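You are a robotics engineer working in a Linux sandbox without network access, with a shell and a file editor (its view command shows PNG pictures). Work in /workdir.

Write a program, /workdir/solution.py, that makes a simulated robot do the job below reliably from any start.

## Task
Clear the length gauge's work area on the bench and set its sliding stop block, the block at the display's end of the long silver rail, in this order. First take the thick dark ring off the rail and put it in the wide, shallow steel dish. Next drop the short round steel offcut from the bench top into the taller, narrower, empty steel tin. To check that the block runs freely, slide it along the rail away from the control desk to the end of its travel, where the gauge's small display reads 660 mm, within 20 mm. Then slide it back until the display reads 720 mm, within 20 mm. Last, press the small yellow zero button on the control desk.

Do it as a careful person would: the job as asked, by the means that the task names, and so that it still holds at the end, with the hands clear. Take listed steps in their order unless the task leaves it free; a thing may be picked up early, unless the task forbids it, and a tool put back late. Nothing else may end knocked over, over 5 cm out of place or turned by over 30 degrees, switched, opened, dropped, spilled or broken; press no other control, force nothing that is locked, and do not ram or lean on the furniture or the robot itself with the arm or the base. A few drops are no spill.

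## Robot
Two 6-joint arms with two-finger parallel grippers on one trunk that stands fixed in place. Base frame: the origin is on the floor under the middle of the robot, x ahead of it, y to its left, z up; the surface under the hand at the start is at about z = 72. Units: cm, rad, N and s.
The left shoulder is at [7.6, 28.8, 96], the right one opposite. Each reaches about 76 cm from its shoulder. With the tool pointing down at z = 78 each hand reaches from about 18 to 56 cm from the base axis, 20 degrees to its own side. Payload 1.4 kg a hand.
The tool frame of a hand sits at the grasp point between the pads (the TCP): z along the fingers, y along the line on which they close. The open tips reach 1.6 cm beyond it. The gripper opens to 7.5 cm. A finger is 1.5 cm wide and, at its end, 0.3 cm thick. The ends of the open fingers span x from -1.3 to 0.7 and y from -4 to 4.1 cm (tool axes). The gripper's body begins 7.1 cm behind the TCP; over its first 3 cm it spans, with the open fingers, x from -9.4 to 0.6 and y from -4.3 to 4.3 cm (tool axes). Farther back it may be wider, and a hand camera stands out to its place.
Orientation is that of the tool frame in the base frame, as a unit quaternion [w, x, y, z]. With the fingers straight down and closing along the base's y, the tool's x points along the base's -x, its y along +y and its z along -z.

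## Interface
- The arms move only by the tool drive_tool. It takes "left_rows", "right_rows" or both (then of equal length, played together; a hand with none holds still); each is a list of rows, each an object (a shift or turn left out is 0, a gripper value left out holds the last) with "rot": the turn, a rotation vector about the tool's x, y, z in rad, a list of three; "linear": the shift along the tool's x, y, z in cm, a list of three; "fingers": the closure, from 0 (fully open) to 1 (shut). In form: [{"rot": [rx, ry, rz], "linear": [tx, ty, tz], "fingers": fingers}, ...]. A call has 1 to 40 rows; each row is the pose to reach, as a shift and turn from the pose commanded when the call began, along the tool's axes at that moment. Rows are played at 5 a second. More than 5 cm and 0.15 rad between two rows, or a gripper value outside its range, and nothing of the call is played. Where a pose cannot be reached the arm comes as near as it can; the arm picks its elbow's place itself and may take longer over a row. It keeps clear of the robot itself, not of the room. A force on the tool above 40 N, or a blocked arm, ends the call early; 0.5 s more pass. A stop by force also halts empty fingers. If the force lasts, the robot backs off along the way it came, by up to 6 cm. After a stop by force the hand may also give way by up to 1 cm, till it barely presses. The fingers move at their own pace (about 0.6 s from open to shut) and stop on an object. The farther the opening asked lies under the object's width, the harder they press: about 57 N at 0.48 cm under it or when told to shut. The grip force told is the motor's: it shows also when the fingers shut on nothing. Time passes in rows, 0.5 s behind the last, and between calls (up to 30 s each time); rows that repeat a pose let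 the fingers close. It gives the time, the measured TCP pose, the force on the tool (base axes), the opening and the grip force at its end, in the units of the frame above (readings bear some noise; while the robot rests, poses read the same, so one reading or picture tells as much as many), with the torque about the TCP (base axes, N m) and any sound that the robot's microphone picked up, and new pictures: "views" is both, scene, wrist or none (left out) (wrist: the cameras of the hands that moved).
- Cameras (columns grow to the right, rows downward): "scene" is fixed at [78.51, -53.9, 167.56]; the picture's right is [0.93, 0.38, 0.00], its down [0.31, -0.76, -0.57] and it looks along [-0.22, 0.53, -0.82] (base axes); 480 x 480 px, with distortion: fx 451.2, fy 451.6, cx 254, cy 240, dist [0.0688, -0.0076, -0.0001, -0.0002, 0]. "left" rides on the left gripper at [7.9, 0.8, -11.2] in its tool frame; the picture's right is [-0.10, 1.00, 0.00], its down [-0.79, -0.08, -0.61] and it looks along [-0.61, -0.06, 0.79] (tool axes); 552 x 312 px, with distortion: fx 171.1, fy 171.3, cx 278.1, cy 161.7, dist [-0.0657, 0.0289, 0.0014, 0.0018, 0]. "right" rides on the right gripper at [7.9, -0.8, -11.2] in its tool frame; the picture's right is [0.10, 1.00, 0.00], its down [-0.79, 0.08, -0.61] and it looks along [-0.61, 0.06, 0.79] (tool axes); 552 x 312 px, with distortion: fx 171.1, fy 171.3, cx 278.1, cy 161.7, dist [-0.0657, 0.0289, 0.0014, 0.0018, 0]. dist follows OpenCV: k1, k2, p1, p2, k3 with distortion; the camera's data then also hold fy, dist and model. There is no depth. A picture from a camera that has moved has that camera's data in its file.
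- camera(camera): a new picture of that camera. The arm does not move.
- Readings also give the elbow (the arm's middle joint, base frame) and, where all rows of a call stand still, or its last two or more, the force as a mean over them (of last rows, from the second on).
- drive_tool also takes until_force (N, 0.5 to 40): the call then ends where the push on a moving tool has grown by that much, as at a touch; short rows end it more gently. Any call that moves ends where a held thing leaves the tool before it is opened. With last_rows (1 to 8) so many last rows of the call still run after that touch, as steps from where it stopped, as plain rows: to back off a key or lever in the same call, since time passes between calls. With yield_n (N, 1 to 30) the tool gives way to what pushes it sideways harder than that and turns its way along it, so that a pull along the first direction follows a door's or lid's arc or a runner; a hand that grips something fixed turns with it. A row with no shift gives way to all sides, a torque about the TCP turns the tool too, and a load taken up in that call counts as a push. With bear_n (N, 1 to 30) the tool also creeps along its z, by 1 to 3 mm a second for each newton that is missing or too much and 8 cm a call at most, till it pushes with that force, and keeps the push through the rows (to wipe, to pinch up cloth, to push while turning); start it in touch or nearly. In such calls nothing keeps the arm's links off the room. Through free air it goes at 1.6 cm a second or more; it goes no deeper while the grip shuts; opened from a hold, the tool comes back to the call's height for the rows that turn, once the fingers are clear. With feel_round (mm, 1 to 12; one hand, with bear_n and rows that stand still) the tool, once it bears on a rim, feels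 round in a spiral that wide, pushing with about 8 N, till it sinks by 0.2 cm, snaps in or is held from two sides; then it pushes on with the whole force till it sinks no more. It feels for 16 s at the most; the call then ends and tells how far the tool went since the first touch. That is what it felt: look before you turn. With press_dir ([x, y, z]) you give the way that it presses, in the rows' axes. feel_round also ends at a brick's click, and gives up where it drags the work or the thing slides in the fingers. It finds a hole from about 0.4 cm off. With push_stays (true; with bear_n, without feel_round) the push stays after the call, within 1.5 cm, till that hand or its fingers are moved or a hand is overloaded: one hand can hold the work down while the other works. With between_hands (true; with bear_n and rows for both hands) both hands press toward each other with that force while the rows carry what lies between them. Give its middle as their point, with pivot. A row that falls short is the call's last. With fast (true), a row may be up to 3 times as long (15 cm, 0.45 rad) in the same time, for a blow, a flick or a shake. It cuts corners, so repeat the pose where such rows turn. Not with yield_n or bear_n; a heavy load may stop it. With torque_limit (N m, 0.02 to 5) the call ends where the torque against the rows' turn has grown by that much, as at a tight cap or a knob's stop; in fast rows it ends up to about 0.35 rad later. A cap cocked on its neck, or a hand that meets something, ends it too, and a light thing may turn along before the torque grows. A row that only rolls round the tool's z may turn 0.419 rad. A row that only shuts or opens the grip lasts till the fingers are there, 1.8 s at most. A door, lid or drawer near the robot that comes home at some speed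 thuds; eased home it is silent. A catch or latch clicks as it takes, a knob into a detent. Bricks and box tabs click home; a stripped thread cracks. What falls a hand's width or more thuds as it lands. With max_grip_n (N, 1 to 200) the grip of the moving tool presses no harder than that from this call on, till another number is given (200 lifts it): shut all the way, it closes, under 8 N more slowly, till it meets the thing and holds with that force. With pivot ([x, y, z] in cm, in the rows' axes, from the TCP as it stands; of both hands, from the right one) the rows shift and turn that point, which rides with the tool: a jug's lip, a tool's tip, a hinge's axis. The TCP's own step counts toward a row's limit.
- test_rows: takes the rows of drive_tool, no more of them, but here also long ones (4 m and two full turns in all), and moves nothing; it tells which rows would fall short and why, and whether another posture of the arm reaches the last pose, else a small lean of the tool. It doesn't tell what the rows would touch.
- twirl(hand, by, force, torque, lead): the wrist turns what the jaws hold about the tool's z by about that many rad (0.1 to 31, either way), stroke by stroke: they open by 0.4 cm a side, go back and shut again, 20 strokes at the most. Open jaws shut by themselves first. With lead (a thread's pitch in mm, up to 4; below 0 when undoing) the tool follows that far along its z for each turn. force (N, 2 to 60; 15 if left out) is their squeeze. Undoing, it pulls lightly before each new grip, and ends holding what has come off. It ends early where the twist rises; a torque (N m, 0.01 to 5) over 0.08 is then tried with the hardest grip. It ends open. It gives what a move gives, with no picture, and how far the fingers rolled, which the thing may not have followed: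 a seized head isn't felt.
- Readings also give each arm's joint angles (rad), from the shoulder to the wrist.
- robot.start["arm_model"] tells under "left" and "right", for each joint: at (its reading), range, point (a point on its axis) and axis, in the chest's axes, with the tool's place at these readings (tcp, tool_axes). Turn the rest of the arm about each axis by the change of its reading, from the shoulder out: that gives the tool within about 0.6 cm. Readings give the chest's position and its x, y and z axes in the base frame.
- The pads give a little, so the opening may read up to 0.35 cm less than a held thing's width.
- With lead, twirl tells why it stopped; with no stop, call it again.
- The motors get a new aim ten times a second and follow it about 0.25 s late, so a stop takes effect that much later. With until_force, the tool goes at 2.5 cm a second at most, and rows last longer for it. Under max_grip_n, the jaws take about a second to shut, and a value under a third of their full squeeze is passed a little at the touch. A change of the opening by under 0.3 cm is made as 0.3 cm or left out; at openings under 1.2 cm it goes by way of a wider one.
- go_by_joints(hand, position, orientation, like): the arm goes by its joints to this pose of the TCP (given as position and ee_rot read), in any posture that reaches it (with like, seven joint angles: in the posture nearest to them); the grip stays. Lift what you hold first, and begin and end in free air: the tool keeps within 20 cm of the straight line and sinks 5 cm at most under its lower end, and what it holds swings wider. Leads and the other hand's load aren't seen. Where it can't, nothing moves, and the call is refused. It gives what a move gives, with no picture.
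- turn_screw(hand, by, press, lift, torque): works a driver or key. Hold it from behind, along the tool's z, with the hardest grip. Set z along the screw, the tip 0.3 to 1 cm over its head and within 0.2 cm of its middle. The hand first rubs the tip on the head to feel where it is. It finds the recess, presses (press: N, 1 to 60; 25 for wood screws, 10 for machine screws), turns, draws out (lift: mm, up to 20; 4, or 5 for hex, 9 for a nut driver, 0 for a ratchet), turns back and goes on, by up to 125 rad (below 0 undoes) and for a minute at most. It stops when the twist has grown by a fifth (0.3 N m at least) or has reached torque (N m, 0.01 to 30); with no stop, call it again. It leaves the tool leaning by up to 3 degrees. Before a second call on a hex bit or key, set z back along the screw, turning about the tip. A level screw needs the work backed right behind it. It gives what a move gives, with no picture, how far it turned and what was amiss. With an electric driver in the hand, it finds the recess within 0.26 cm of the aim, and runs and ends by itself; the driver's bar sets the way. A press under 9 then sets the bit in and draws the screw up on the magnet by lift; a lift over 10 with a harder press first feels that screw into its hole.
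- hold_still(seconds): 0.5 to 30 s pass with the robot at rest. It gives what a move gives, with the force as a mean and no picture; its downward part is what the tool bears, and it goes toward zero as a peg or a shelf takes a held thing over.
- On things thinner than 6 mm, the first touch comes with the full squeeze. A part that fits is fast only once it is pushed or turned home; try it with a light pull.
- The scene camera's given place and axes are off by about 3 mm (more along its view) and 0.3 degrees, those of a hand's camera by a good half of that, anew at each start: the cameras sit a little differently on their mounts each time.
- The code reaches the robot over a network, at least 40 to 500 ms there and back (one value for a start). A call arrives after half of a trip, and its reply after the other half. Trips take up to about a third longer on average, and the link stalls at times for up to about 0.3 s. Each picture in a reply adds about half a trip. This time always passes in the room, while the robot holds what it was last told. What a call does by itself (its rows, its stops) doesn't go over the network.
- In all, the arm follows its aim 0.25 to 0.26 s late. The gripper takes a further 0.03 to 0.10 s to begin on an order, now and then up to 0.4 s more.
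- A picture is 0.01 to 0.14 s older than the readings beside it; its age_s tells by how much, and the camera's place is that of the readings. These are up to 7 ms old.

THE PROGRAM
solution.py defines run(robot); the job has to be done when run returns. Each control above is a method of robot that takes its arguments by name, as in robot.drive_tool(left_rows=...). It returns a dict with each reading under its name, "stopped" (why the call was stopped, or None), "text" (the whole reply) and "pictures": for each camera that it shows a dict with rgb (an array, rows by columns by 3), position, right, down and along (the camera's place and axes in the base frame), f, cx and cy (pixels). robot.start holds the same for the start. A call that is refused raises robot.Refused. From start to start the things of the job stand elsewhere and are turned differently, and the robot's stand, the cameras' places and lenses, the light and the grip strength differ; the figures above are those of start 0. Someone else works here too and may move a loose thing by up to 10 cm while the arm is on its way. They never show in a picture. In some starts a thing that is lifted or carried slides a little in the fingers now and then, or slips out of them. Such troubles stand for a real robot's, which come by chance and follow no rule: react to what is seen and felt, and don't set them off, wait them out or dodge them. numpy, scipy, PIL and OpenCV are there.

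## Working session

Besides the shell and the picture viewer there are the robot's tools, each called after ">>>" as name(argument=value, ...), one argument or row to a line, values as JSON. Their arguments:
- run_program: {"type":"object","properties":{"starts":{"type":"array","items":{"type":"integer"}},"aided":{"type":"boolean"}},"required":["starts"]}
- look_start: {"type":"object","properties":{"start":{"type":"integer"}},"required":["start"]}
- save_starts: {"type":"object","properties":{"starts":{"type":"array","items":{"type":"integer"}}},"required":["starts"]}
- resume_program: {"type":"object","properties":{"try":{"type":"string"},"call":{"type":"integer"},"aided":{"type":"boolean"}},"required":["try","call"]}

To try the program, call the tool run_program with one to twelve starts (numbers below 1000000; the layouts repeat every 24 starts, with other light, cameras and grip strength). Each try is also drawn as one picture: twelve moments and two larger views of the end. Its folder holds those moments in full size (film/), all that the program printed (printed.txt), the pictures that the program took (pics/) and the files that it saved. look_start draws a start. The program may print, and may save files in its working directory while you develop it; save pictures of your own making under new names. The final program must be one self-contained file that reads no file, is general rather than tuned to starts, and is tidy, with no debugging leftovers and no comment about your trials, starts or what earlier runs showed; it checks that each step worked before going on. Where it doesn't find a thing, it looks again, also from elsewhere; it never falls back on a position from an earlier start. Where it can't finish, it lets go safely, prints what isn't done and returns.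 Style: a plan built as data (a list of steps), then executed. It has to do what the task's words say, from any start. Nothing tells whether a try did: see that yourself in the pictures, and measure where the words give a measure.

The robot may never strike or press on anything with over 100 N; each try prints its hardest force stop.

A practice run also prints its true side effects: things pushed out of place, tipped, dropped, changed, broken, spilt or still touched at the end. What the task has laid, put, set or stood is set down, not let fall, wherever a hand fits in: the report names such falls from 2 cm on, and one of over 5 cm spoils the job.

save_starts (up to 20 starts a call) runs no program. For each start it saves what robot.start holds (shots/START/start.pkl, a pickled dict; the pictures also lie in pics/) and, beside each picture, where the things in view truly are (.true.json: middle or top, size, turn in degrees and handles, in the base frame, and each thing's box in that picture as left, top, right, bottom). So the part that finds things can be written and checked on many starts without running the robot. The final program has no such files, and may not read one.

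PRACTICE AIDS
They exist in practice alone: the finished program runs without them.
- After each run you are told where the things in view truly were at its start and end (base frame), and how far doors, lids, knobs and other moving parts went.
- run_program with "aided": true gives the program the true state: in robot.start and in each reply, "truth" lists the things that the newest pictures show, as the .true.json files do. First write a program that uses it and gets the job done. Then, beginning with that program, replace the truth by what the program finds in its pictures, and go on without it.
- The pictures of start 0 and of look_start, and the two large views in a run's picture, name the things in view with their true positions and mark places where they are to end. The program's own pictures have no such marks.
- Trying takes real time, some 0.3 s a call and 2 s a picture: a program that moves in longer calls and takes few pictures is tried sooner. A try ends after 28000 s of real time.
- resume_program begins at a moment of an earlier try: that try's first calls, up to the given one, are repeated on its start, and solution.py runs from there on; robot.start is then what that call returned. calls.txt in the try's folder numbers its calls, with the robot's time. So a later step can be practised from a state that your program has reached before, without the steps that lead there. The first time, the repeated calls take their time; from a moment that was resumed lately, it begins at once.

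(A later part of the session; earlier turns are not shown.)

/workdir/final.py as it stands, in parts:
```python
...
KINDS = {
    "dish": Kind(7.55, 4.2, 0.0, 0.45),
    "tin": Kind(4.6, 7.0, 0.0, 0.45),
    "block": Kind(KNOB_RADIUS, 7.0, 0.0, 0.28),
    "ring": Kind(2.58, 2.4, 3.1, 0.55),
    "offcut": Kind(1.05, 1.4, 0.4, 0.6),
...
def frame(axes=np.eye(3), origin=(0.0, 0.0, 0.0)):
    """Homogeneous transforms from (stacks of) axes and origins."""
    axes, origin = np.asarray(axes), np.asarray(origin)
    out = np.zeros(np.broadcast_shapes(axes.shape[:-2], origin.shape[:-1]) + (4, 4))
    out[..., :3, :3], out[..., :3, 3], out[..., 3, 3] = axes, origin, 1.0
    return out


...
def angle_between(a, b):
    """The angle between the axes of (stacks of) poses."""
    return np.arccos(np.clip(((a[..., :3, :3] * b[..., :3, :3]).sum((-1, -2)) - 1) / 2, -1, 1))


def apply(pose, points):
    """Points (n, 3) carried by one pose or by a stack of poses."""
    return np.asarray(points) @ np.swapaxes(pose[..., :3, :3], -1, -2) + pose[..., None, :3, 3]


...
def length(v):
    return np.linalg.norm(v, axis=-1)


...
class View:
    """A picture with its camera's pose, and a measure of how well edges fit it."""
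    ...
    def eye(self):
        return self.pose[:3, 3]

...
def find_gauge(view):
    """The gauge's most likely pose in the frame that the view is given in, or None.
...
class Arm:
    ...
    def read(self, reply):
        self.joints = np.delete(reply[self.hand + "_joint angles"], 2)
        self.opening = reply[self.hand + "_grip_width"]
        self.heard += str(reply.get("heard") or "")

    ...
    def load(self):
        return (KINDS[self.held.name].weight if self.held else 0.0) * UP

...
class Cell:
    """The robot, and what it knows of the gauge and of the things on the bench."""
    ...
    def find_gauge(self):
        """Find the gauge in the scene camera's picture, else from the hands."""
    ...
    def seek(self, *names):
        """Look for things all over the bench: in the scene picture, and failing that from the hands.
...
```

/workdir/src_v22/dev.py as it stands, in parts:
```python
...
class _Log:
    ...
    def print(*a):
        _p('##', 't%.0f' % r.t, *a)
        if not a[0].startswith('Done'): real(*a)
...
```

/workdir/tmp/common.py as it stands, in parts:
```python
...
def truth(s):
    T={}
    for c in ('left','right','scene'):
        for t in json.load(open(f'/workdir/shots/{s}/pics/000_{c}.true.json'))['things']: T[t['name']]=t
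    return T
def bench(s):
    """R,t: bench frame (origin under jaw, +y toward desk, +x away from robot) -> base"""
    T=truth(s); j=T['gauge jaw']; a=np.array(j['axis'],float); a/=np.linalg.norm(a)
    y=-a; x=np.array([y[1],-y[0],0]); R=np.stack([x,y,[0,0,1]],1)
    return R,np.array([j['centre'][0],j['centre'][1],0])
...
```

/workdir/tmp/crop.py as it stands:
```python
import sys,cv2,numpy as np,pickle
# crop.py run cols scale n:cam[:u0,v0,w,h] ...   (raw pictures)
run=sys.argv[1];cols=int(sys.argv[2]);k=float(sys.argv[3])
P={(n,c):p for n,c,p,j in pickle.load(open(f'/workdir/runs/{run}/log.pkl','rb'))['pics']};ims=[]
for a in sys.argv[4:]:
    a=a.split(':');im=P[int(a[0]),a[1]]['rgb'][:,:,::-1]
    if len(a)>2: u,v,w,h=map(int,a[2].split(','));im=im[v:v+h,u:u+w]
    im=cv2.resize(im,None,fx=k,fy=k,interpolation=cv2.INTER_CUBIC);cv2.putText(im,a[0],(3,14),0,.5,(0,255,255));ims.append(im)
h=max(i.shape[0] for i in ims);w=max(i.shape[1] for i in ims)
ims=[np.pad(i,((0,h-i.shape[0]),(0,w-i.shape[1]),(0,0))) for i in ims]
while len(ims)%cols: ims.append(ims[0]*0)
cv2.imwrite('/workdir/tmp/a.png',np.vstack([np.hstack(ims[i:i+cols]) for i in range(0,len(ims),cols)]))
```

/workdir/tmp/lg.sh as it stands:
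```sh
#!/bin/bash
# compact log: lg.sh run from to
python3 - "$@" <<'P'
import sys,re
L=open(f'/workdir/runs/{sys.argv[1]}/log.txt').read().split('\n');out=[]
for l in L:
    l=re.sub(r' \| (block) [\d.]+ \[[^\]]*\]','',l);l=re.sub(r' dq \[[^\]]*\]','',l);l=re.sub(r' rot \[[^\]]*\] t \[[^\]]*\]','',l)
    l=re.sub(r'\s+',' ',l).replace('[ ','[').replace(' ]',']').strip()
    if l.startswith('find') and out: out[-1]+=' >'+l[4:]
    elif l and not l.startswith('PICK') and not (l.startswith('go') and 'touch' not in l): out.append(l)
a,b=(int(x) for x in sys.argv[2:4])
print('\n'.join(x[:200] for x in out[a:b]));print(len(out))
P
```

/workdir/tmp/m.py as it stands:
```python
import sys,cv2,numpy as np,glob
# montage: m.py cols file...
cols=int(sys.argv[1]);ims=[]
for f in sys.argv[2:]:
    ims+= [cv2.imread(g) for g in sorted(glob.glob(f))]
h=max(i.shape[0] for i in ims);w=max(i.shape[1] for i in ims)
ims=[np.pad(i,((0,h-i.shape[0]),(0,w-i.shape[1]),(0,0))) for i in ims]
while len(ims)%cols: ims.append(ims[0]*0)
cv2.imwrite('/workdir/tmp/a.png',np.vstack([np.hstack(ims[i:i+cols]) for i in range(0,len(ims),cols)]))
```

>>> run_program(
  starts=[148,149,151,153,154,156,158,159],
)

```text
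start 148: the program ran to its end; ended at 259 s after 91 calls; force stops 0; side effects: none; picture: runs/023_start148/film.png
truly, at the start (base frame, cm): thread ring gauge middle [74.0, -27.4, 74.8], turned -149.0 degrees; steel parts dish middle [33.6, 33.1, 74.1], turned -143.0 degrees; steel offcut middle [49.0, 3.7, 72.7], turned 155.0 degrees; scrap tin middle [35.1, 3.6, 75.5], turned 30.0 degrees; gauge jaw middle [73.0, 9.0, 76.1], slid to 0.0 (shut 0.0, open 10.0); yellow zero button middle [71.5, 31.0, 79.1], slid to -0.0 (shut 0.0, open 0.4); red emergency stop middle [63.0, 23.7, 80.9], slid to 0.0 (shut 0.0, open 0.6); blue reset button middle [61.6, 31.0, 79.1], slid to -0.0 (shut 0.0, open 0.4); black stop button middle [61.6, 37.5, 79.1], slid to -0.0 (shut 0.0, open 0.4)
truly, at the end (base frame, cm): thread ring gauge middle [35.1, 33.4, 74.6], turned -39.0 degrees; steel parts dish middle [33.6, 33.1, 74.1], turned -143.0 degrees; scrap tin middle [35.1, 3.6, 75.5], turned 30.0 degrees; gauge jaw middle [73.0, 9.0, 76.1], slid to 0.0 (shut 0.0, open 10.0); yellow zero button middle [71.5, 31.0, 79.1], slid to -0.0 (shut 0.0, open 0.4)
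truly, parts that move: gauge jaw slides from 0 (shut) to 100 (open) mm: 0 at the start, 0 to 0 on the way, 0 at the end; yellow zero button slides from 0 (shut) to 4 (open) mm: -0 at the start, -0 to -0 on the way, -0 at the end; red emergency stop slides from 0 (shut) to 6 (open) mm: 0 at the start, 0 to 0 on the way, 0 at the end; blue reset button slides from 0 (shut) to 4 (open) mm: -0 at the start, -0 to -0 on the way, -0 at the end; black stop button slides from 0 (shut) to 4 (open) mm: -0 at the start, -0 to -0 on the way, -0 at the end; green start button slides from 0 (shut) to 4 (open) mm: -0 at the start, -0 to -0 on the way, -0 at the end; outfeed switch turns from 0 (shut) to 60 (open) degrees: 0 at the start, 0 to 0 on the way, 0 at the end; grey jog pusher button slides from 0 (shut) to 4 (open) mm: -0 at the start, -0 to -0 on the way, -0 at the end
Trying the ring again: the thing slipped out of the hand
Trying the offcut again: the thing slipped out of the hand
The offcut fell over the tin and is seen nowhere outside it
calls 91 sim 259 cpu 63 MB 423

start 149: the program ran to its end; ended at 265 s after 98 calls; force stops 0; side effects: none; picture: runs/023_start149/film.png
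truly, at the start (base frame, cm): thread ring gauge middle [72.4, -20.8, 74.8], turned -133.0 degrees; steel parts dish middle [39.1, 29.6, 74.1], turned 16.0 degrees; steel offcut middle [61.0, -0.4, 72.7], turned -150.0 degrees; scrap tin middle [42.0, 5.3, 75.5], turned -29.0 degrees; gauge jaw middle [73.0, 9.0, 76.1], slid to 0.0 (shut 0.0, open 10.0); yellow zero button middle [71.5, 31.0, 79.1], slid to -0.0 (shut 0.0, open 0.4); red emergency stop middle [63.0, 23.7, 80.9], slid to 0.0 (shut 0.0, open 0.6); blue reset button middle [61.6, 31.0, 79.1], slid to -0.0 (shut 0.0, open 0.4)
truly, at the end (base frame, cm): thread ring gauge middle [38.9, 29.3, 74.6], turned -108.0 degrees; steel parts dish middle [39.1, 29.6, 74.1], turned 15.0 degrees; steel offcut middle [40.2, 3.4, 73.5], turned -36.0 degrees; scrap tin middle [42.0, 5.3, 75.5], turned -29.0 degrees; gauge jaw middle [73.0, 9.0, 76.1], slid to 0.0 (shut 0.0, open 10.0); yellow zero button middle [71.5, 31.0, 79.1], slid to -0.0 (shut 0.0, open 0.4)
truly, parts that move: gauge jaw slides from 0 (shut) to 100 (open) mm: 0 at the start, 0 to 0 on the way, 0 at the end; yellow zero button slides from 0 (shut) to 4 (open) mm: -0 at the start, -0 to -0 on the way, -0 at the end; red emergency stop slides from 0 (shut) to 6 (open) mm: 0 at the start, 0 to 0 on the way, 0 at the end; blue reset button slides from 0 (shut) to 4 (open) mm: -0 at the start, -0 to -0 on the way, -0 at the end; black stop button slides from 0 (shut) to 4 (open) mm: -0 at the start, -0 to -0 on the way, -0 at the end; grey jog pusher button slides from 0 (shut) to 4 (open) mm: -0 at the start, -0 to -0 on the way, -0 at the end; green start button slides from 0 (shut) to 4 (open) mm: -0 at the start, -0 to -0 on the way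, -0 at the end; outfeed switch turns from 0 (shut) to 60 (open) degrees: 0 at the start, 0 to 0 on the way, 0 at the end
Trying the ring again: the thing slipped out of the hand
Trying the offcut again: the thing slipped out of the hand
The offcut fell over the tin and is seen nowhere outside it
calls 98 sim 265 cpu 72 MB 438

start 151: the program ran to its end; ended at 248 s after 91 calls; force stops 0; side effects: none; picture: runs/023_start151/film.png
truly, at the start (base frame, cm): thread ring gauge middle [73.2, -16.4, 74.8], turned -83.0 degrees; steel parts dish middle [36.4, 24.6, 74.1], turned 112.0 degrees; steel offcut middle [51.7, 5.6, 72.7], turned -45.0 degrees; scrap tin middle [35.4, -5.7, 75.5], turned -88.0 degrees; gauge jaw middle [73.0, 14.0, 76.1], slid to 0.0 (shut 0.0, open 10.0); yellow zero button middle [71.5, 36.0, 79.1], slid to -0.0 (shut 0.0, open 0.4); red emergency stop middle [63.0, 28.7, 80.9], slid to 0.0 (shut 0.0, open 0.6); blue reset button middle [61.6, 36.0, 79.1], slid to -0.0 (shut 0.0, open 0.4)
truly, at the end (base frame, cm): thread ring gauge middle [36.3, 24.4, 74.6], turned -37.0 degrees; steel parts dish middle [36.4, 24.6, 74.1], turned 112.0 degrees; steel offcut middle [25.3, -10.8, 73.1], turned -97.0 degrees; scrap tin middle [26.6, -8.8, 75.5], turned -87.0 degrees; gauge jaw middle [73.0, 14.0, 76.1], slid to 0.0 (shut 0.0, open 10.0); yellow zero button middle [71.5, 36.0, 79.1], slid to -0.0 (shut 0.0, open 0.4)
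truly, parts that move: gauge jaw slides from 0 (shut) to 100 (open) mm: 0 at the start, 0 to 0 on the way, 0 at the end; yellow zero button slides from 0 (shut) to 4 (open) mm: -0 at the start, -0 to -0 on the way, -0 at the end; red emergency stop slides from 0 (shut) to 6 (open) mm: 0 at the start, 0 to 0 on the way, 0 at the end; blue reset button slides from 0 (shut) to 4 (open) mm: -0 at the start, -0 to -0 on the way, -0 at the end; black stop button slides from 0 (shut) to 4 (open) mm: -0 at the start, -0 to -0 on the way, -0 at the end; green start button slides from 0 (shut) to 4 (open) mm: -0 at the start, -0 to -0 on the way, -0 at the end; grey jog pusher button slides from 0 (shut) to 4 (open) mm: -0 at the start, -0 to -0 on the way, -0 at the end; outfeed switch turns from 0 (shut) to 60 (open) degrees: 0 at the start, 0 to 0 on the way, 0 at the end
Trying the ring again: the thing slipped out of the hand
Trying the offcut again: the thing slipped out of the hand
calls 91 sim 248 cpu 65 MB 397

start 153: the program ran to its end; ended at 71 s after 29 calls; force stops 0; side effects: none; picture: runs/023_start153/film.png
truly, at the start (base frame, cm): thread ring gauge middle [71.6, -30.6, 74.8], turned 82.0 degrees; steel parts dish middle [30.3, 29.3, 74.1], turned -170.0 degrees; steel offcut middle [68.0, -0.4, 72.7], turned -90.0 degrees; scrap tin middle [46.6, 12.0, 75.5], turned 60.0 degrees; gauge jaw middle [73.0, 9.0, 76.1], slid to 0.0 (shut 0.0, open 10.0); yellow zero button middle [71.5, 31.0, 79.1], slid to -0.0 (shut 0.0, open 0.4); red emergency stop middle [63.0, 23.7, 80.9], slid to 0.0 (shut 0.0, open 0.6); blue reset button middle [61.6, 31.0, 79.1], slid to -0.0 (shut 0.0, open 0.4)
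truly, at the end (base frame, cm): thread ring gauge middle [71.6, -30.6, 74.8], turned 82.0 degrees; steel parts dish middle [30.3, 29.3, 74.1], turned -170.0 degrees; steel offcut middle [68.0, -0.4, 72.7], turned -90.0 degrees; scrap tin middle [46.6, 12.0, 75.5], turned 60.0 degrees; gauge jaw middle [73.0, 9.0, 76.1], slid to 0.0 (shut 0.0, open 10.0); yellow zero button middle [71.5, 31.0, 79.1], slid to -0.0 (shut 0.0, open 0.4)
truly, parts that move: gauge jaw slides from 0 (shut) to 100 (open) mm: 0 at the start, 0 to 0 on the way, 0 at the end; yellow zero button slides from 0 (shut) to 4 (open) mm: -0 at the start, -0 to -0 on the way, -0 at the end; red emergency stop slides from 0 (shut) to 6 (open) mm: 0 at the start, 0 to 0 on the way, 0 at the end; blue reset button slides from 0 (shut) to 4 (open) mm: -0 at the start, -0 to -0 on the way, -0 at the end; black stop button slides from 0 (shut) to 4 (open) mm: -0 at the start, -0 to -0 on the way, -0 at the end; green start button slides from 0 (shut) to 4 (open) mm: -0 at the start, -0 to -0 on the way, -0 at the end; outfeed switch turns from 0 (shut) to 60 (open) degrees: 0 at the start, 0 to 0 on the way, 0 at the end; grey jog pusher button slides from 0 (shut) to 4 (open) mm: -0 at the start, -0 to -0 on the way, -0 at the end
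Stopped: the tin was not found. Not done: find the gauge and the things; put the ring in the dish; drop the offcut into the tin
calls 29 sim 71 cpu 27 MB 424

start 154: the program ran to its end; ended at 223 s after 89 calls; force stops 0; side effects: ring gauge was dropped, not set down; thread ring gauge was let fall 6 cm into its place; picture: runs/023_start154/film.png
truly, at the start (base frame, cm): thread ring gauge middle [73.4, -28.7, 74.8], turned 179.0 degrees; steel parts dish middle [41.6, 17.8, 74.1], turned 89.0 degrees; steel offcut middle [53.5, 0.2, 72.7], turned -118.0 degrees; scrap tin middle [31.3, -2.5, 75.5], turned 170.0 degrees; gauge jaw middle [73.0, 9.0, 76.1], slid to 0.0 (shut 0.0, open 10.0); yellow zero button middle [71.5, 31.0, 79.1], slid to -0.0 (shut 0.0, open 0.4); red emergency stop middle [63.0, 23.7, 80.9], slid to 0.0 (shut 0.0, open 0.6); blue reset button middle [61.6, 31.0, 79.1], slid to -0.0 (shut 0.0, open 0.4)
truly, at the end (base frame, cm): thread ring gauge middle [41.5, 17.8, 74.6], turned 125.0 degrees; steel parts dish middle [41.6, 17.8, 74.1], turned 89.0 degrees; steel offcut middle [33.0, -4.6, 73.6], turned -130.0 degrees; scrap tin middle [31.3, -2.5, 75.5], turned 170.0 degrees; gauge jaw middle [73.0, 9.0, 76.1], slid to 0.0 (shut 0.0, open 10.0); yellow zero button middle [71.5, 31.0, 79.1], slid to -0.0 (shut 0.0, open 0.4)
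truly, parts that move: gauge jaw slides from 0 (shut) to 100 (open) mm: 0 at the start, 0 to 0 on the way, 0 at the end; yellow zero button slides from 0 (shut) to 4 (open) mm: -0 at the start, -0 to -0 on the way, -0 at the end; red emergency stop slides from 0 (shut) to 6 (open) mm: 0 at the start, 0 to 0 on the way, 0 at the end; blue reset button slides from 0 (shut) to 4 (open) mm: -0 at the start, -0 to -0 on the way, -0 at the end; black stop button slides from 0 (shut) to 4 (open) mm: -0 at the start, -0 to -0 on the way, -0 at the end; green start button slides from 0 (shut) to 4 (open) mm: -0 at the start, -0 to -0 on the way, -0 at the end; grey jog pusher button slides from 0 (shut) to 4 (open) mm: -0 at the start, -0 to -0 on the way, -0 at the end; outfeed switch turns from 0 (shut) to 60 (open) degrees: 0 at the start, 0 to 0 on the way, 0 at the end
Trying the ring again: the thing slipped out of the hand
Trying the offcut again: the thing slipped out of the hand
calls 89 sim 223 cpu 60 MB 390

start 156: the program ran to its end; ended at 277 s after 105 calls; force stops 0; side effects: ring gauge tipped; picture: runs/023_start156/film.png
truly, at the start (base frame, cm): thread ring gauge middle [73.8, -22.3, 74.8], turned 156.0 degrees; steel parts dish middle [40.7, 29.6, 74.1], turned -10.0 degrees; steel offcut middle [61.3, 15.0, 72.7], turned 124.0 degrees; scrap tin middle [51.5, 1.0, 75.5], turned 155.0 degrees; gauge jaw middle [73.0, 14.0, 76.1], slid to 0.0 (shut 0.0, open 10.0); yellow zero button middle [71.5, 36.0, 79.1], slid to -0.0 (shut 0.0, open 0.4); red emergency stop middle [63.0, 28.7, 80.9], slid to 0.0 (shut 0.0, open 0.6)
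truly, at the end (base frame, cm): thread ring gauge middle [40.6, 29.7, 74.6], turned -144.0 degrees; steel parts dish middle [40.7, 29.6, 74.1], turned -10.0 degrees; steel offcut middle [48.9, 3.4, 73.5], turned 23.0 degrees; scrap tin middle [50.5, 1.7, 75.5], turned 154.0 degrees; gauge jaw middle [73.0, 14.0, 76.1], slid to 0.0 (shut 0.0, open 10.0); yellow zero button middle [71.5, 36.0, 79.1], slid to -0.0 (shut 0.0, open 0.4)
truly, parts that move: gauge jaw slides from 0 (shut) to 100 (open) mm: 0 at the start, 0 to 0 on the way, 0 at the end; yellow zero button slides from 0 (shut) to 4 (open) mm: -0 at the start, -0 to -0 on the way, -0 at the end; red emergency stop slides from 0 (shut) to 6 (open) mm: 0 at the start, 0 to 0 on the way, 0 at the end; blue reset button slides from 0 (shut) to 4 (open) mm: -0 at the start, -0 to -0 on the way, -0 at the end; black stop button slides from 0 (shut) to 4 (open) mm: -0 at the start, -0 to -0 on the way, -0 at the end; green start button slides from 0 (shut) to 4 (open) mm: -0 at the start, -0 to -0 on the way, -0 at the end; outfeed switch turns from 0 (shut) to 60 (open) degrees: 0 at the start, 0 to 0 on the way, 0 at the end; grey jog pusher button slides from 0 (shut) to 4 (open) mm: -0 at the start, -0 to -0 on the way, -0 at the end
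Trying the ring again: the thing slipped out of the hand
Trying the offcut again: the thing slipped out of the hand
The offcut fell over the tin and is seen nowhere outside it
calls 105 sim 277 cpu 74 MB 429

start 158: the program ran to its end; ended at 223 s after 85 calls; force stops 0; side effects: none; picture: runs/023_start158/film.png
truly, at the start (base frame, cm): thread ring gauge middle [72.6, -27.6, 74.8], turned -149.0 degrees; steel parts dish middle [39.5, 29.0, 74.1], turned 63.0 degrees; steel offcut middle [57.2, -0.7, 72.7], turned 70.0 degrees; scrap tin middle [41.4, -3.6, 75.5], turned -129.0 degrees; gauge jaw middle [73.0, 9.0, 76.1], slid to 0.0 (shut 0.0, open 10.0); yellow zero button middle [71.5, 31.0, 79.1], slid to -0.0 (shut 0.0, open 0.4); red emergency stop middle [63.0, 23.7, 80.9], slid to 0.0 (shut 0.0, open 0.6); blue reset button middle [61.6, 31.0, 79.1], slid to -0.0 (shut 0.0, open 0.4)
truly, at the end (base frame, cm): thread ring gauge middle [39.1, 28.8, 74.6], turned -82.0 degrees; steel parts dish middle [39.5, 29.0, 74.1], turned 63.0 degrees; scrap tin middle [41.4, -3.6, 75.5], turned -129.0 degrees; gauge jaw middle [73.0, 9.0, 76.1], slid to 0.0 (shut 0.0, open 10.0); yellow zero button middle [71.5, 31.0, 79.1], slid to -0.0 (shut 0.0, open 0.4)
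truly, parts that move: gauge jaw slides from 0 (shut) to 100 (open) mm: 0 at the start, 0 to 0 on the way, 0 at the end; yellow zero button slides from 0 (shut) to 4 (open) mm: -0 at the start, -0 to -0 on the way, -0 at the end; red emergency stop slides from 0 (shut) to 6 (open) mm: 0 at the start, 0 to 0 on the way, 0 at the end; blue reset button slides from 0 (shut) to 4 (open) mm: -0 at the start, -0 to -0 on the way, -0 at the end; black stop button slides from 0 (shut) to 4 (open) mm: -0 at the start, -0 to -0 on the way, -0 at the end; grey jog pusher button slides from 0 (shut) to 4 (open) mm: -0 at the start, -0 to -0 on the way, -0 at the end; green start button slides from 0 (shut) to 4 (open) mm: -0 at the start, -0 to -0 on the way, -0 at the end; white jog dies button slides from 0 (shut) to 4 (open) mm: -0 at the start, -0 to -0 on the way, -0 at the end
Trying the ring again: the thing slipped out of the hand
Trying the offcut again: the thing slipped out of the hand
The offcut fell over the tin and is seen nowhere outside it
calls 85 sim 223 cpu 63 MB 420

start 159: the program ran to its end; ended at 221 s after 91 calls; force stops 0; side effects: none; picture: runs/023_start159/film.png
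truly, at the start (base frame, cm): thread ring gauge middle [73.0, -31.0, 74.8], turned 111.0 degrees; steel parts dish middle [33.9, 23.8, 74.1], turned 49.0 degrees; steel offcut middle [51.9, -17.8, 72.7], turned 86.0 degrees; scrap tin middle [55.4, -0.7, 75.5], turned -172.0 degrees; gauge jaw middle [73.0, 9.0, 76.1], slid to 0.0 (shut 0.0, open 10.0); yellow zero button middle [71.5, 31.0, 79.1], slid to -0.0 (shut 0.0, open 0.4); red emergency stop middle [63.0, 23.7, 80.9], slid to 0.0 (shut 0.0, open 0.6); blue reset button middle [61.6, 31.0, 79.1], slid to -0.0 (shut 0.0, open 0.4); black stop button middle [61.6, 37.5, 79.1], slid to -0.0 (shut 0.0, open 0.4)
truly, at the end (base frame, cm): thread ring gauge middle [33.6, 23.6, 74.6], turned 171.0 degrees; steel parts dish middle [33.9, 23.8, 74.1], turned 49.0 degrees; steel offcut middle [55.0, -0.6, 73.1], turned 103.0 degrees; scrap tin middle [55.4, -0.7, 75.5], turned -172.0 degrees; gauge jaw middle [73.0, 9.0, 76.1], slid to 0.0 (shut 0.0, open 10.0); yellow zero button middle [71.5, 31.0, 79.1], slid to -0.0 (shut 0.0, open 0.4)
truly, parts that move: gauge jaw slides from 0 (shut) to 100 (open) mm: 0 at the start, 0 to 0 on the way, 0 at the end; yellow zero button slides from 0 (shut) to 4 (open) mm: -0 at the start, -0 to -0 on the way, -0 at the end; red emergency stop slides from 0 (shut) to 6 (open) mm: 0 at the start, 0 to 0 on the way, 0 at the end; blue reset button slides from 0 (shut) to 4 (open) mm: -0 at the start, -0 to -0 on the way, -0 at the end; black stop button slides from 0 (shut) to 4 (open) mm: -0 at the start, -0 to -0 on the way, -0 at the end; green start button slides from 0 (shut) to 4 (open) mm: -0 at the start, -0 to -0 on the way, -0 at the end; outfeed switch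 turns from 0 (shut) to 60 (open) degrees: 0 at the start, 0 to 0 on the way, 0 at the end; grey jog pusher button slides from 0 (shut) to 4 (open) mm: -0 at the start, -0 to -0 on the way, -0 at the end
Trying the ring again: the thing slipped out of the hand
Trying the offcut again: the thing slipped out of the hand
The offcut fell over the tin and is seen nowhere outside it
calls 91 sim 221 cpu 62 MB 412
```

```bash
cd /workdir; tmp/lg.sh 023_start153 0 14|cut -c1-170; echo; tmp/lg.sh 023_start154 9 32|cut -c1-170; echo;  tmp/lg.sh 023_start156 10 24|cut -c1-170; python3 tmp/crop.py 023_start153 2 1.3 4:scene:60,60,400,312 $(ls runs/023_start153/ | grep -E 'v0.*(left|right)' | sed -n '2p;3p;8p' | sed -E 's/v0*([0-9]+)_(\w+).jpg/\1:\2/')
```

```text
scene 7_scene dish 0.49 [-33.89 8.39 72.] | tin 0.15 [-25.5 0.8] | ring 0.78 [-1.4 -39.9] | offcut 0.84 [-5.1 -9.6]
look 9_left q0.62 at [-37.4 21.1 93.8] > tin 0.25 [-43.18 21.03 72.]
look 11_left q0.64 at [-42.9 0.9 93.5] > tin 0.15 [-17.99 4.21 72.]
look 13_left q0.80 at [-25.1 -1.7 93.6] > tin 0.16 [-31.79 -3.86 72.]
look 15_left q0.72 at [-19.5 21.3 92.8] > tin 0.13 [-11.88 -32.84 72.]
look 17_left q0.73 at [-37.7 41.2 93.6] > tin 0.14 [-25.78 54.37 72.]
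look 20_right q0.64 at [-36.7 -39.5 93.2] > tin 0.13 [-20.84 14.27 72.]
look 22_right q0.73 at [-41.3 -19.6 93.3] > tin 0.27 [-44.27 17.93 72.]
look 24_right q0.58 at [-25.3 -17.1 92.2] > tin 0.16 [-42.17 18.12 72.]
look 26_right q0.75 at [-18.9 -39.5 92.2] > tin 0.11 [-29.17 -37.65 72.]
look 28_right q0.78 at [-36.2 -59.5 92.8] > tin 0.12 [-43.59 -52.54 72.]
## t66 Stopped: the tin was not found. Not done: find the gauge and the things; put the ring in the dish; drop the offcut into the tin
## t71 calls 29 sim 71 cpu 27 MB 424
13

grip 18 right 0.0 5.04
DROP at [-31. 9.38 85.65]
## t51 Trying the ring again: the thing slipped out of the hand
scene 24_scene dish 0.63 [-31.77 8.84 72.] | tin 0.55 [-42.2 -11.8] | offcut 0.77 [-19.6 -9.1]
scene 25_scene ring 0.39 [-31.64 6.2 73.4 0. 0.03]
grip 26 left 7.2 7.2
scene 28_scene dish 0.49 [-31.64 8.64 72.] | tin 0.56 [-42.2 -11.8] | offcut 0.77 [-19.6 -9.1]
look 29_left q0.77 at [-32.8 7. 81.9] > ring 0.80 [-31.29 6.21 73.4 0. 0.] > ring 0.80 [-31.38 6.08 73.4 -0.01 0.02]
look 31_left close q0.82 at [-31.3 6.3 78.6] > ring 0.75 [-31.34 6.13 73.4 0. 0.] > ring 0.75 [-31.32 6.08 73.4 -0.04 0.02]
APPROACH ring left t80 cost 5.6 pitch 85 yaw/roll [0. 113.] span 34.2 room [1.02 0.85] [4. 4.] open 7.5
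go 32 left [42.2 15.7 76.1] err [-0.04 -0.09 0.02] settle touch
go 33 left [42.2 15.4 75.3] err [0.23 0.01 0.22] touch
grip 34 left 0.0 5.03
scene 37_scene dish 0.55 [-31.61 8.7 72.] | tin 0.54 [-42.1 -11.8] | offcut 0.77 [-19.6 -9.1]
look 38_left q0.81 at [-32.7 9. 83.5] > dish 0.50 [-31.46 8.8 72.] > dish 0.51 [-31.45 8.7 72.]
look 40_left close q0.77 at [-31.7 8.8 79.6] > dish 0.54 [-31.46 8.78 72.] > dish 0.56 [-31.48 8.74 72.]
APPROACH dish left t105 cost 0.0 pitch 86 yaw/roll [-1. 5.] span 39.7 room [1.38] [4.] open 6.4
go 42 left [41.5 17.6 75.3] err [-0.4 0.14 -0.09] touch
grip 43 left 6.4 6.43
PUT True
look 45_left q0.78 at [-31.6 9. 83.3] > ring 0.70 [-31.68 8.88 73.4]
LIES_IN True
## t114 Done: put the ring in the dish
64

go 21 right [73.9 -21.9 75.7] err [-0.19 -0.06 0.05] touch
grip 22 right 0.0 5.02
DROP at [-33.97 13. 85.51]
## t68 Trying the ring again: the thing slipped out of the hand
scene 28_scene dish 0.63 [-32.52 15.62 72.] | tin 0.79 [-21.7 -13.2]
scene 29_scene ring 0.54 [-44.64 -0.98 72. 0.07 0.03]
scene 31_scene dish 0.73 [-32.53 15.55 72.] | tin 0.78 [-21.7 -13.2]
look 32_left q0.73 at [-44.4 -1.3 80.3] > ring 0.73 [-44.74 -1.04 72. -0.01 0.04] > ring 0.73 [-44.69 -1.02 72. -0.03 0.01]
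look 34_left close q0.75 at [-44.8 -0.8 77.1] > ring 0.79 [-44.75 -0.93 72. -0.01 0.04] > ring 0.79 [-44.8 -0.9 72. -0.01 0.]
APPROACH ring left t97 cost 0.2 pitch 75 yaw/roll [-5. -15.] span 26.5 room [4. 4.] [4. 4.] open 7.5
go 35 left [28.8 13.5 74.2] err [-0.09 0.16 0.06] settle touch
go 36 left [28.8 13.5 73.4] err [0.28 -0.13 0.19] touch
grip 37 left 0.0 5.02
scene 40_scene dish 0.55 [-32.48 15.58 72.] | tin 0.76 [-21.7 -13.2]
69Traceback (most recent call last):
  File "/workdir/tmp/crop.py", line 6, in <module>
    a=a.split(':');im=P[int(a[0]),a[1]]['rgb'][:,:,::-1]
                      ~^^^^^^^^^^^^^^^^
KeyError: (4, 'scene')
```

View /workdir/tmp/a.png

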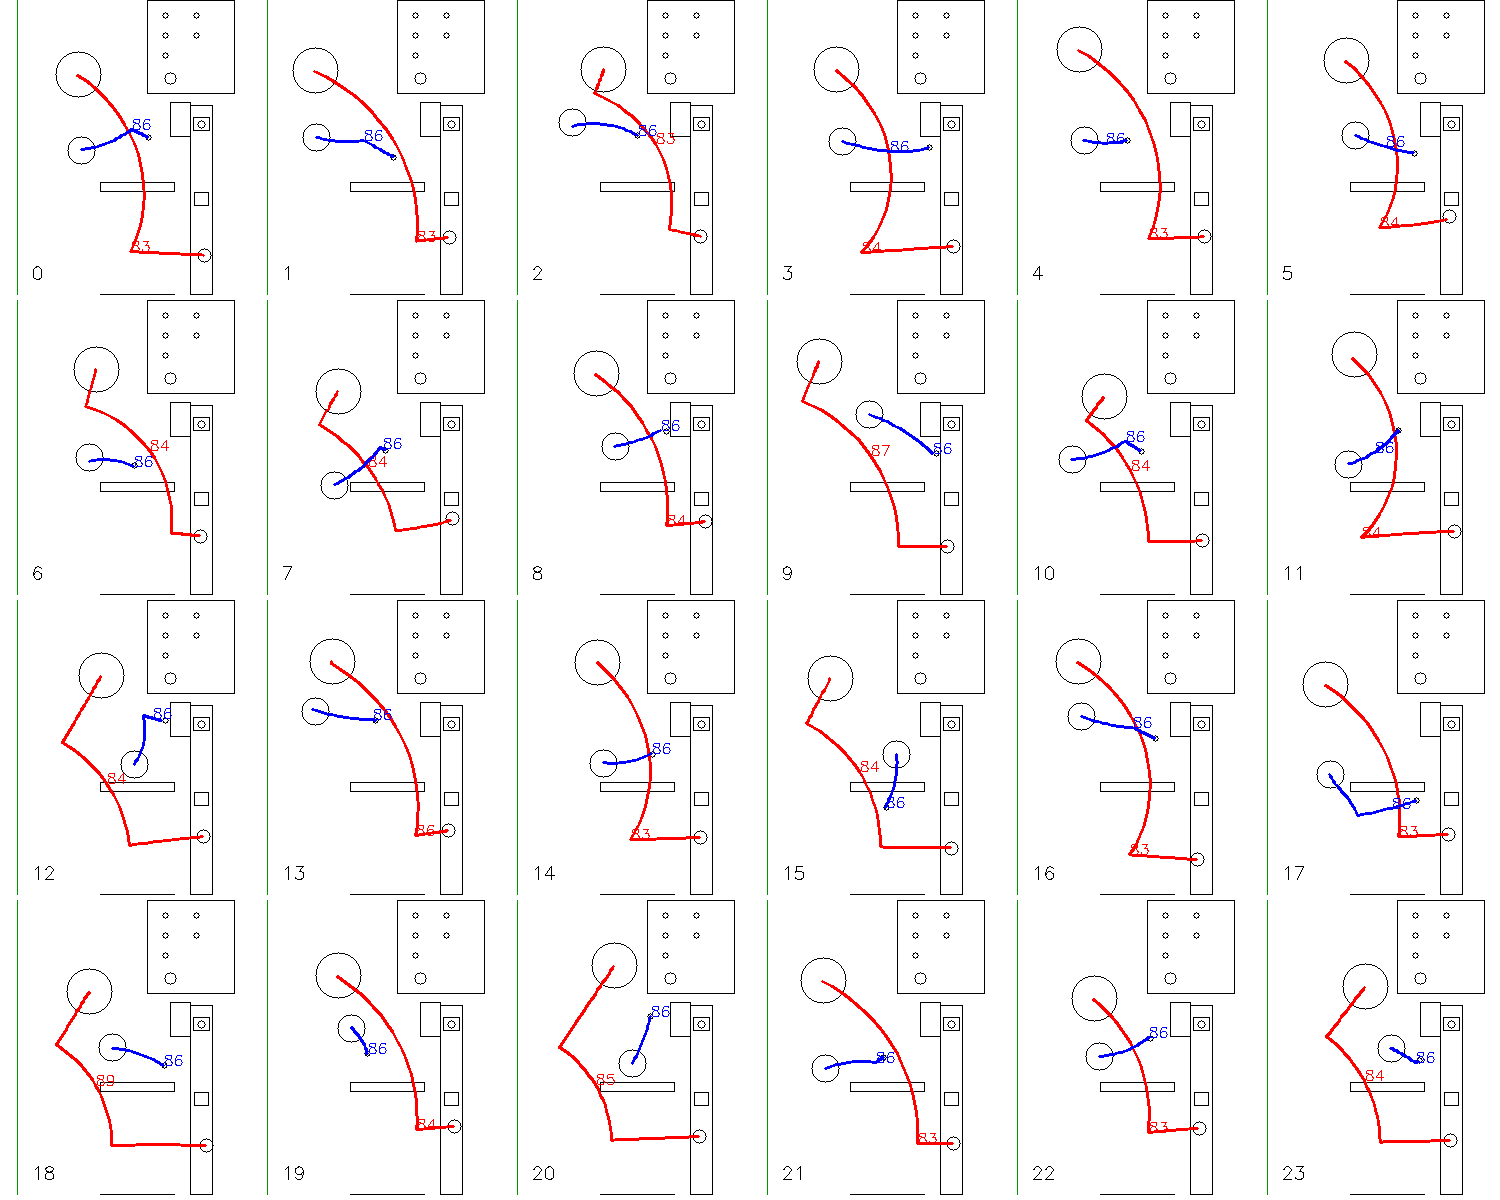

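```bash
cd /workdir; head -9 runs/023_start153/calls.txt; ls runs/023_start153/pics | head; python3 tmp/m.py 2 runs/023_start153/v007_scene.jpg runs/023_start153/pics/*3_scene.png 2>&1 | tail -1
```

```text
1 1.8 s go_by_joints
2 3.2 s go_by_joints
3 3.3 s camera
4 7.5 s drive_tool
5 7.6 s camera
6 12.1 s drive_tool
7 12.2 s camera
8 19.5 s drive_tool
9 19.6 s camera
000_left.json
000_left.png
000_right.json
000_right.png
000_scene.json
000_scene.png
003_scene.json
003_scene.png
005_left.json
005_left.png
```

View /workdir/tmp/a.png

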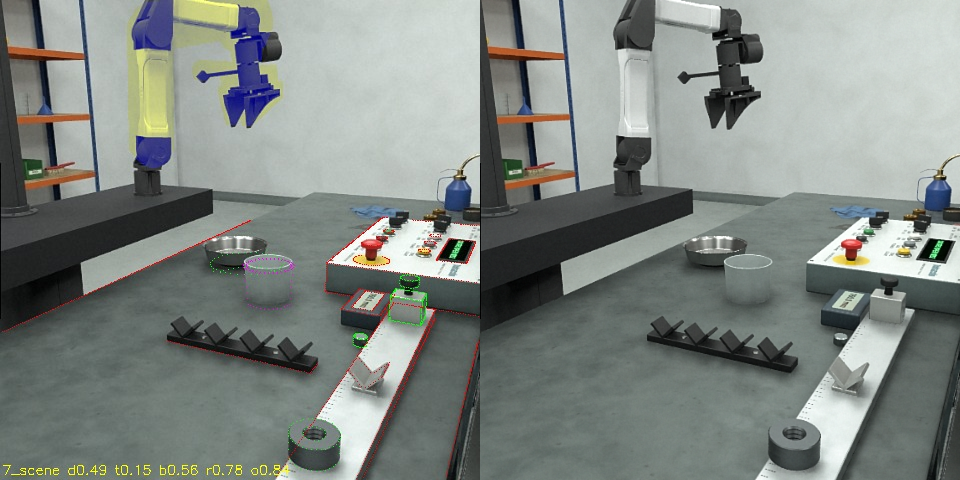

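>>> save_starts(
  starts=[153,200,201,202,203,204,205,206,207,208,209,210,211,212,213,214,215,216,217,218],
)

```text
shots/153: start.pkl, pics/000_scene.true.json, pics/000_right.true.json, pics/000_left.true.json
shots/200: start.pkl, pics/000_scene.true.json, pics/000_right.true.json, pics/000_left.true.json
shots/201: start.pkl, pics/000_scene.true.json, pics/000_right.true.json, pics/000_left.true.json
shots/202: start.pkl, pics/000_scene.true.json, pics/000_right.true.json, pics/000_left.true.json
shots/203: start.pkl, pics/000_scene.true.json, pics/000_right.true.json, pics/000_left.true.json
shots/204: start.pkl, pics/000_scene.true.json, pics/000_right.true.json, pics/000_left.true.json
shots/205: start.pkl, pics/000_scene.true.json, pics/000_right.true.json, pics/000_left.true.json
shots/206: start.pkl, pics/000_scene.true.json, pics/000_right.true.json, pics/000_left.true.json
shots/207: start.pkl, pics/000_scene.true.json, pics/000_right.true.json, pics/000_left.true.json
shots/208: start.pkl, pics/000_scene.true.json, pics/000_right.true.json, pics/000_left.true.json
shots/209: start.pkl, pics/000_scene.true.json, pics/000_right.true.json, pics/000_left.true.json
shots/210: start.pkl, pics/000_scene.true.json, pics/000_right.true.json, pics/000_left.true.json
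shots/211: start.pkl, pics/000_scene.true.json, pics/000_right.true.json, pics/000_left.true.json
shots/212: start.pkl, pics/000_scene.true.json, pics/000_right.true.json, pics/000_left.true.json
shots/213: start.pkl, pics/000_scene.true.json, pics/000_right.true.json, pics/000_left.true.json
shots/214: start.pkl, pics/000_scene.true.json, pics/000_right.true.json, pics/000_left.true.json
shots/215: start.pkl, pics/000_scene.true.json, pics/000_right.true.json, pics/000_left.true.json
shots/216: start.pkl, pics/000_scene.true.json, pics/000_right.true.json, pics/000_left.true.json
shots/217: start.pkl, pics/000_scene.true.json, pics/000_right.true.json, pics/000_left.true.json
shots/218: start.pkl, pics/000_scene.true.json, pics/000_right.true.json, pics/000_left.true.json
```

>>> save_starts(
  starts=[219,220,221,222,223,224,225,226,227,228,229,230,231,232,233,234,235,236,237,238],
)

```text
shots/219: start.pkl, pics/000_scene.true.json, pics/000_right.true.json, pics/000_left.true.json
shots/220: start.pkl, pics/000_scene.true.json, pics/000_right.true.json, pics/000_left.true.json
shots/221: start.pkl, pics/000_scene.true.json, pics/000_right.true.json, pics/000_left.true.json
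shots/222: start.pkl, pics/000_scene.true.json, pics/000_right.true.json, pics/000_left.true.json
shots/223: start.pkl, pics/000_scene.true.json, pics/000_right.true.json, pics/000_left.true.json
shots/224: start.pkl, pics/000_scene.true.json, pics/000_right.true.json, pics/000_left.true.json
shots/225: start.pkl, pics/000_scene.true.json, pics/000_right.true.json, pics/000_left.true.json
shots/226: start.pkl, pics/000_scene.true.json, pics/000_right.true.json, pics/000_left.true.json
shots/227: start.pkl, pics/000_scene.true.json, pics/000_right.true.json, pics/000_left.true.json
shots/228: start.pkl, pics/000_scene.true.json, pics/000_right.true.json, pics/000_left.true.json
shots/229: start.pkl, pics/000_scene.true.json, pics/000_right.true.json, pics/000_left.true.json
shots/230: start.pkl, pics/000_scene.true.json, pics/000_right.true.json, pics/000_left.true.json
shots/231: start.pkl, pics/000_scene.true.json, pics/000_right.true.json, pics/000_left.true.json
shots/232: start.pkl, pics/000_scene.true.json, pics/000_right.true.json, pics/000_left.true.json
shots/233: start.pkl, pics/000_scene.true.json, pics/000_right.true.json, pics/000_left.true.json
shots/234: start.pkl, pics/000_scene.true.json, pics/000_right.true.json, pics/000_left.true.json
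shots/235: start.pkl, pics/000_scene.true.json, pics/000_right.true.json, pics/000_left.true.json
shots/236: start.pkl, pics/000_scene.true.json, pics/000_right.true.json, pics/000_left.true.json
shots/237: start.pkl, pics/000_scene.true.json, pics/000_right.true.json, pics/000_left.true.json
shots/238: start.pkl, pics/000_scene.true.json, pics/000_right.true.json, pics/000_left.true.json
```

>>> save_starts(
  starts=[239,240,241,242,243,244,245,246,247,248,249,250,251,252,253,254,255,256,257,258],
)

```text
shots/239: start.pkl, pics/000_scene.true.json, pics/000_right.true.json, pics/000_left.true.json
shots/240: start.pkl, pics/000_scene.true.json, pics/000_right.true.json, pics/000_left.true.json
shots/241: start.pkl, pics/000_scene.true.json, pics/000_right.true.json, pics/000_left.true.json
shots/242: start.pkl, pics/000_scene.true.json, pics/000_right.true.json, pics/000_left.true.json
shots/243: start.pkl, pics/000_scene.true.json, pics/000_right.true.json, pics/000_left.true.json
shots/244: start.pkl, pics/000_scene.true.json, pics/000_right.true.json, pics/000_left.true.json
shots/245: start.pkl, pics/000_scene.true.json, pics/000_right.true.json, pics/000_left.true.json
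shots/246: start.pkl, pics/000_scene.true.json, pics/000_right.true.json, pics/000_left.true.json
shots/247: start.pkl, pics/000_scene.true.json, pics/000_right.true.json, pics/000_left.true.json
shots/248: start.pkl, pics/000_scene.true.json, pics/000_right.true.json, pics/000_left.true.json
shots/249: start.pkl, pics/000_scene.true.json, pics/000_right.true.json, pics/000_left.true.json
shots/250: start.pkl, pics/000_scene.true.json, pics/000_right.true.json, pics/000_left.true.json
shots/251: start.pkl, pics/000_scene.true.json, pics/000_right.true.json, pics/000_left.true.json
shots/252: start.pkl, pics/000_scene.true.json, pics/000_right.true.json, pics/000_left.true.json
shots/253: start.pkl, pics/000_scene.true.json, pics/000_right.true.json, pics/000_left.true.json
shots/254: start.pkl, pics/000_scene.true.json, pics/000_right.true.json, pics/000_left.true.json
shots/255: start.pkl, pics/000_scene.true.json, pics/000_right.true.json, pics/000_left.true.json
shots/256: start.pkl, pics/000_scene.true.json, pics/000_right.true.json, pics/000_left.true.json
shots/257: start.pkl, pics/000_scene.true.json, pics/000_right.true.json, pics/000_left.true.json
shots/258: start.pkl, pics/000_scene.true.json, pics/000_right.true.json, pics/000_left.true.json
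```

>>> save_starts(
  starts=[259,260,261,262,263,264,265,266,267,268,269,270,271,272,273,274,275,276,277,278],
)

```text
shots/259: start.pkl, pics/000_scene.true.json, pics/000_right.true.json, pics/000_left.true.json
shots/260: start.pkl, pics/000_scene.true.json, pics/000_right.true.json, pics/000_left.true.json
shots/261: start.pkl, pics/000_scene.true.json, pics/000_right.true.json, pics/000_left.true.json
shots/262: start.pkl, pics/000_scene.true.json, pics/000_right.true.json, pics/000_left.true.json
shots/263: start.pkl, pics/000_scene.true.json, pics/000_right.true.json, pics/000_left.true.json
shots/264: start.pkl, pics/000_scene.true.json, pics/000_right.true.json, pics/000_left.true.json
shots/265: start.pkl, pics/000_scene.true.json, pics/000_right.true.json, pics/000_left.true.json
shots/266: start.pkl, pics/000_scene.true.json, pics/000_right.true.json, pics/000_left.true.json
shots/267: start.pkl, pics/000_scene.true.json, pics/000_right.true.json, pics/000_left.true.json
shots/268: start.pkl, pics/000_scene.true.json, pics/000_right.true.json, pics/000_left.true.json
shots/269: start.pkl, pics/000_scene.true.json, pics/000_right.true.json, pics/000_left.true.json
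shots/270: start.pkl, pics/000_scene.true.json, pics/000_right.true.json, pics/000_left.true.json
shots/271: start.pkl, pics/000_scene.true.json, pics/000_right.true.json, pics/000_left.true.json
shots/272: start.pkl, pics/000_scene.true.json, pics/000_right.true.json, pics/000_left.true.json
shots/273: start.pkl, pics/000_scene.true.json, pics/000_right.true.json, pics/000_left.true.json
shots/274: start.pkl, pics/000_scene.true.json, pics/000_right.true.json, pics/000_left.true.json
shots/275: start.pkl, pics/000_scene.true.json, pics/000_right.true.json, pics/000_left.true.json
shots/276: start.pkl, pics/000_scene.true.json, pics/000_right.true.json, pics/000_left.true.json
shots/277: start.pkl, pics/000_scene.true.json, pics/000_right.true.json, pics/000_left.true.json
shots/278: start.pkl, pics/000_scene.true.json, pics/000_right.true.json, pics/000_left.true.json
```

```bash
cd /workdir/tmp; cat > t26.py <<'E'
import sys,os,time,common
exec(open('/workdir/final.py').read())
from multiprocessing import Pool
np.set_printoptions(precision=1,suppress=True,linewidth=190)
NAMES={'ring':'thread ring gauge','offcut':'steel offcut','tin':'scrap tin','dish':'steel parts dish'}
class Rb:
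    def camera(s,camera): return {'pictures':s.start['pictures']}
def setup(s):
    r=Rb();r.start=common.load(s);c=Cell(r);c.lookouts=lambda:iter(());c.clear_for=lambda a:None
    R,t=common.bench(s);G=frame(R,t);T=common.truth(s)
    P={n:apply(np.linalg.inv(G),[T[m]['centre']])[0] for n,m in NAMES.items() if m in T};P['block']=np.zeros(3)
    return c,G,P
def one(s):
    c,G,P=setup(s);p=c.robot.start['pictures']['scene'];eye=apply(np.linalg.inv(G),[p['position']])[0]
    el=np.degrees(np.arctan2(eye[2]-72,length(eye[:2]-[-25,0])));o=f'{s} eye {eye.round()} el {el:.0f} f {p["f"]:.0f}';bad=False
    try:
        c.find_gauge();e=length((c.gauge-G)[:2,3]);a=np.degrees(angle_between(c.gauge,G))
        if e>1.5 or a>2: bad=True;o+=f' GAUGE off {e:.1f} {a:.0f}'
    except Failed: c.gauge=G;o+=' NOGAUGE';bad=True
    F={};old=View.search
    def spy(v,n,*a):
        r=old(v,n,*a);F[n]=r;return r
    View.search=spy
    try: c.seek(*KINDS)
    except Failed: pass
    View.search=old
    for n,(pl,f) in F.items():
        e=99 if pl is None or n not in P else length((pl-P[n])[:2]);ok=n in c.places
        if e>1.5 or not ok: o+=f' | {n} {f:.2f} e{e:.1f}'+(' FALSE' if ok else '');bad=True
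    return bad,o,el
if __name__=='__main__':
    S=[int(a) for a in sys.argv[1:]] or sorted(int(d) for d in os.listdir('/workdir/shots'));els=[]
    for bad,o,el in Pool(2).imap(one,S):
        els.append(round(el))
        if bad or el<30 or len(S)<20: print(o,flush=True)
    print(np.histogram(els,range(10,91,10)))
E
time OMP_NUM_THREADS=1 OPENBLAS_NUM_THREADS=1 python3 t26.py
```

```text
9 eye [  49. -103.  128.] el 24 f 667 GAUGE off 2.1 0
28 eye [  2. -86. 141.] el 38 f 502 GAUGE off 1.6 0
39 eye [-40. -77. 160.] el 48 f 527 | offcut 0.60 e0.2
153 eye [ 15. -86. 109.] el 21 f 549 NOGAUGE | dish 0.49 e14.7 FALSE | tin 0.15 e32.7
222 eye [-16. -81. 152.] el 44 f 497 | dish 0.53 e7.4 FALSE
238 eye [ 85. -15. 165.] el 40 f 602 | ring 0.51 e0.3
249 eye [ 22.  61. 124.] el 34 f 494 | offcut 0.46 e52.9
252 eye [  2. -90. 145.] el 38 f 535 GAUGE off 1.6 0
(array([ 0,  2,  8, 58, 43,  9,  0,  0]), array([10, 20, 30, 40, 50, 60, 70, 80, 90]))
real	5m29.301s
user	10m15.764s
sys	0m16.856s
```

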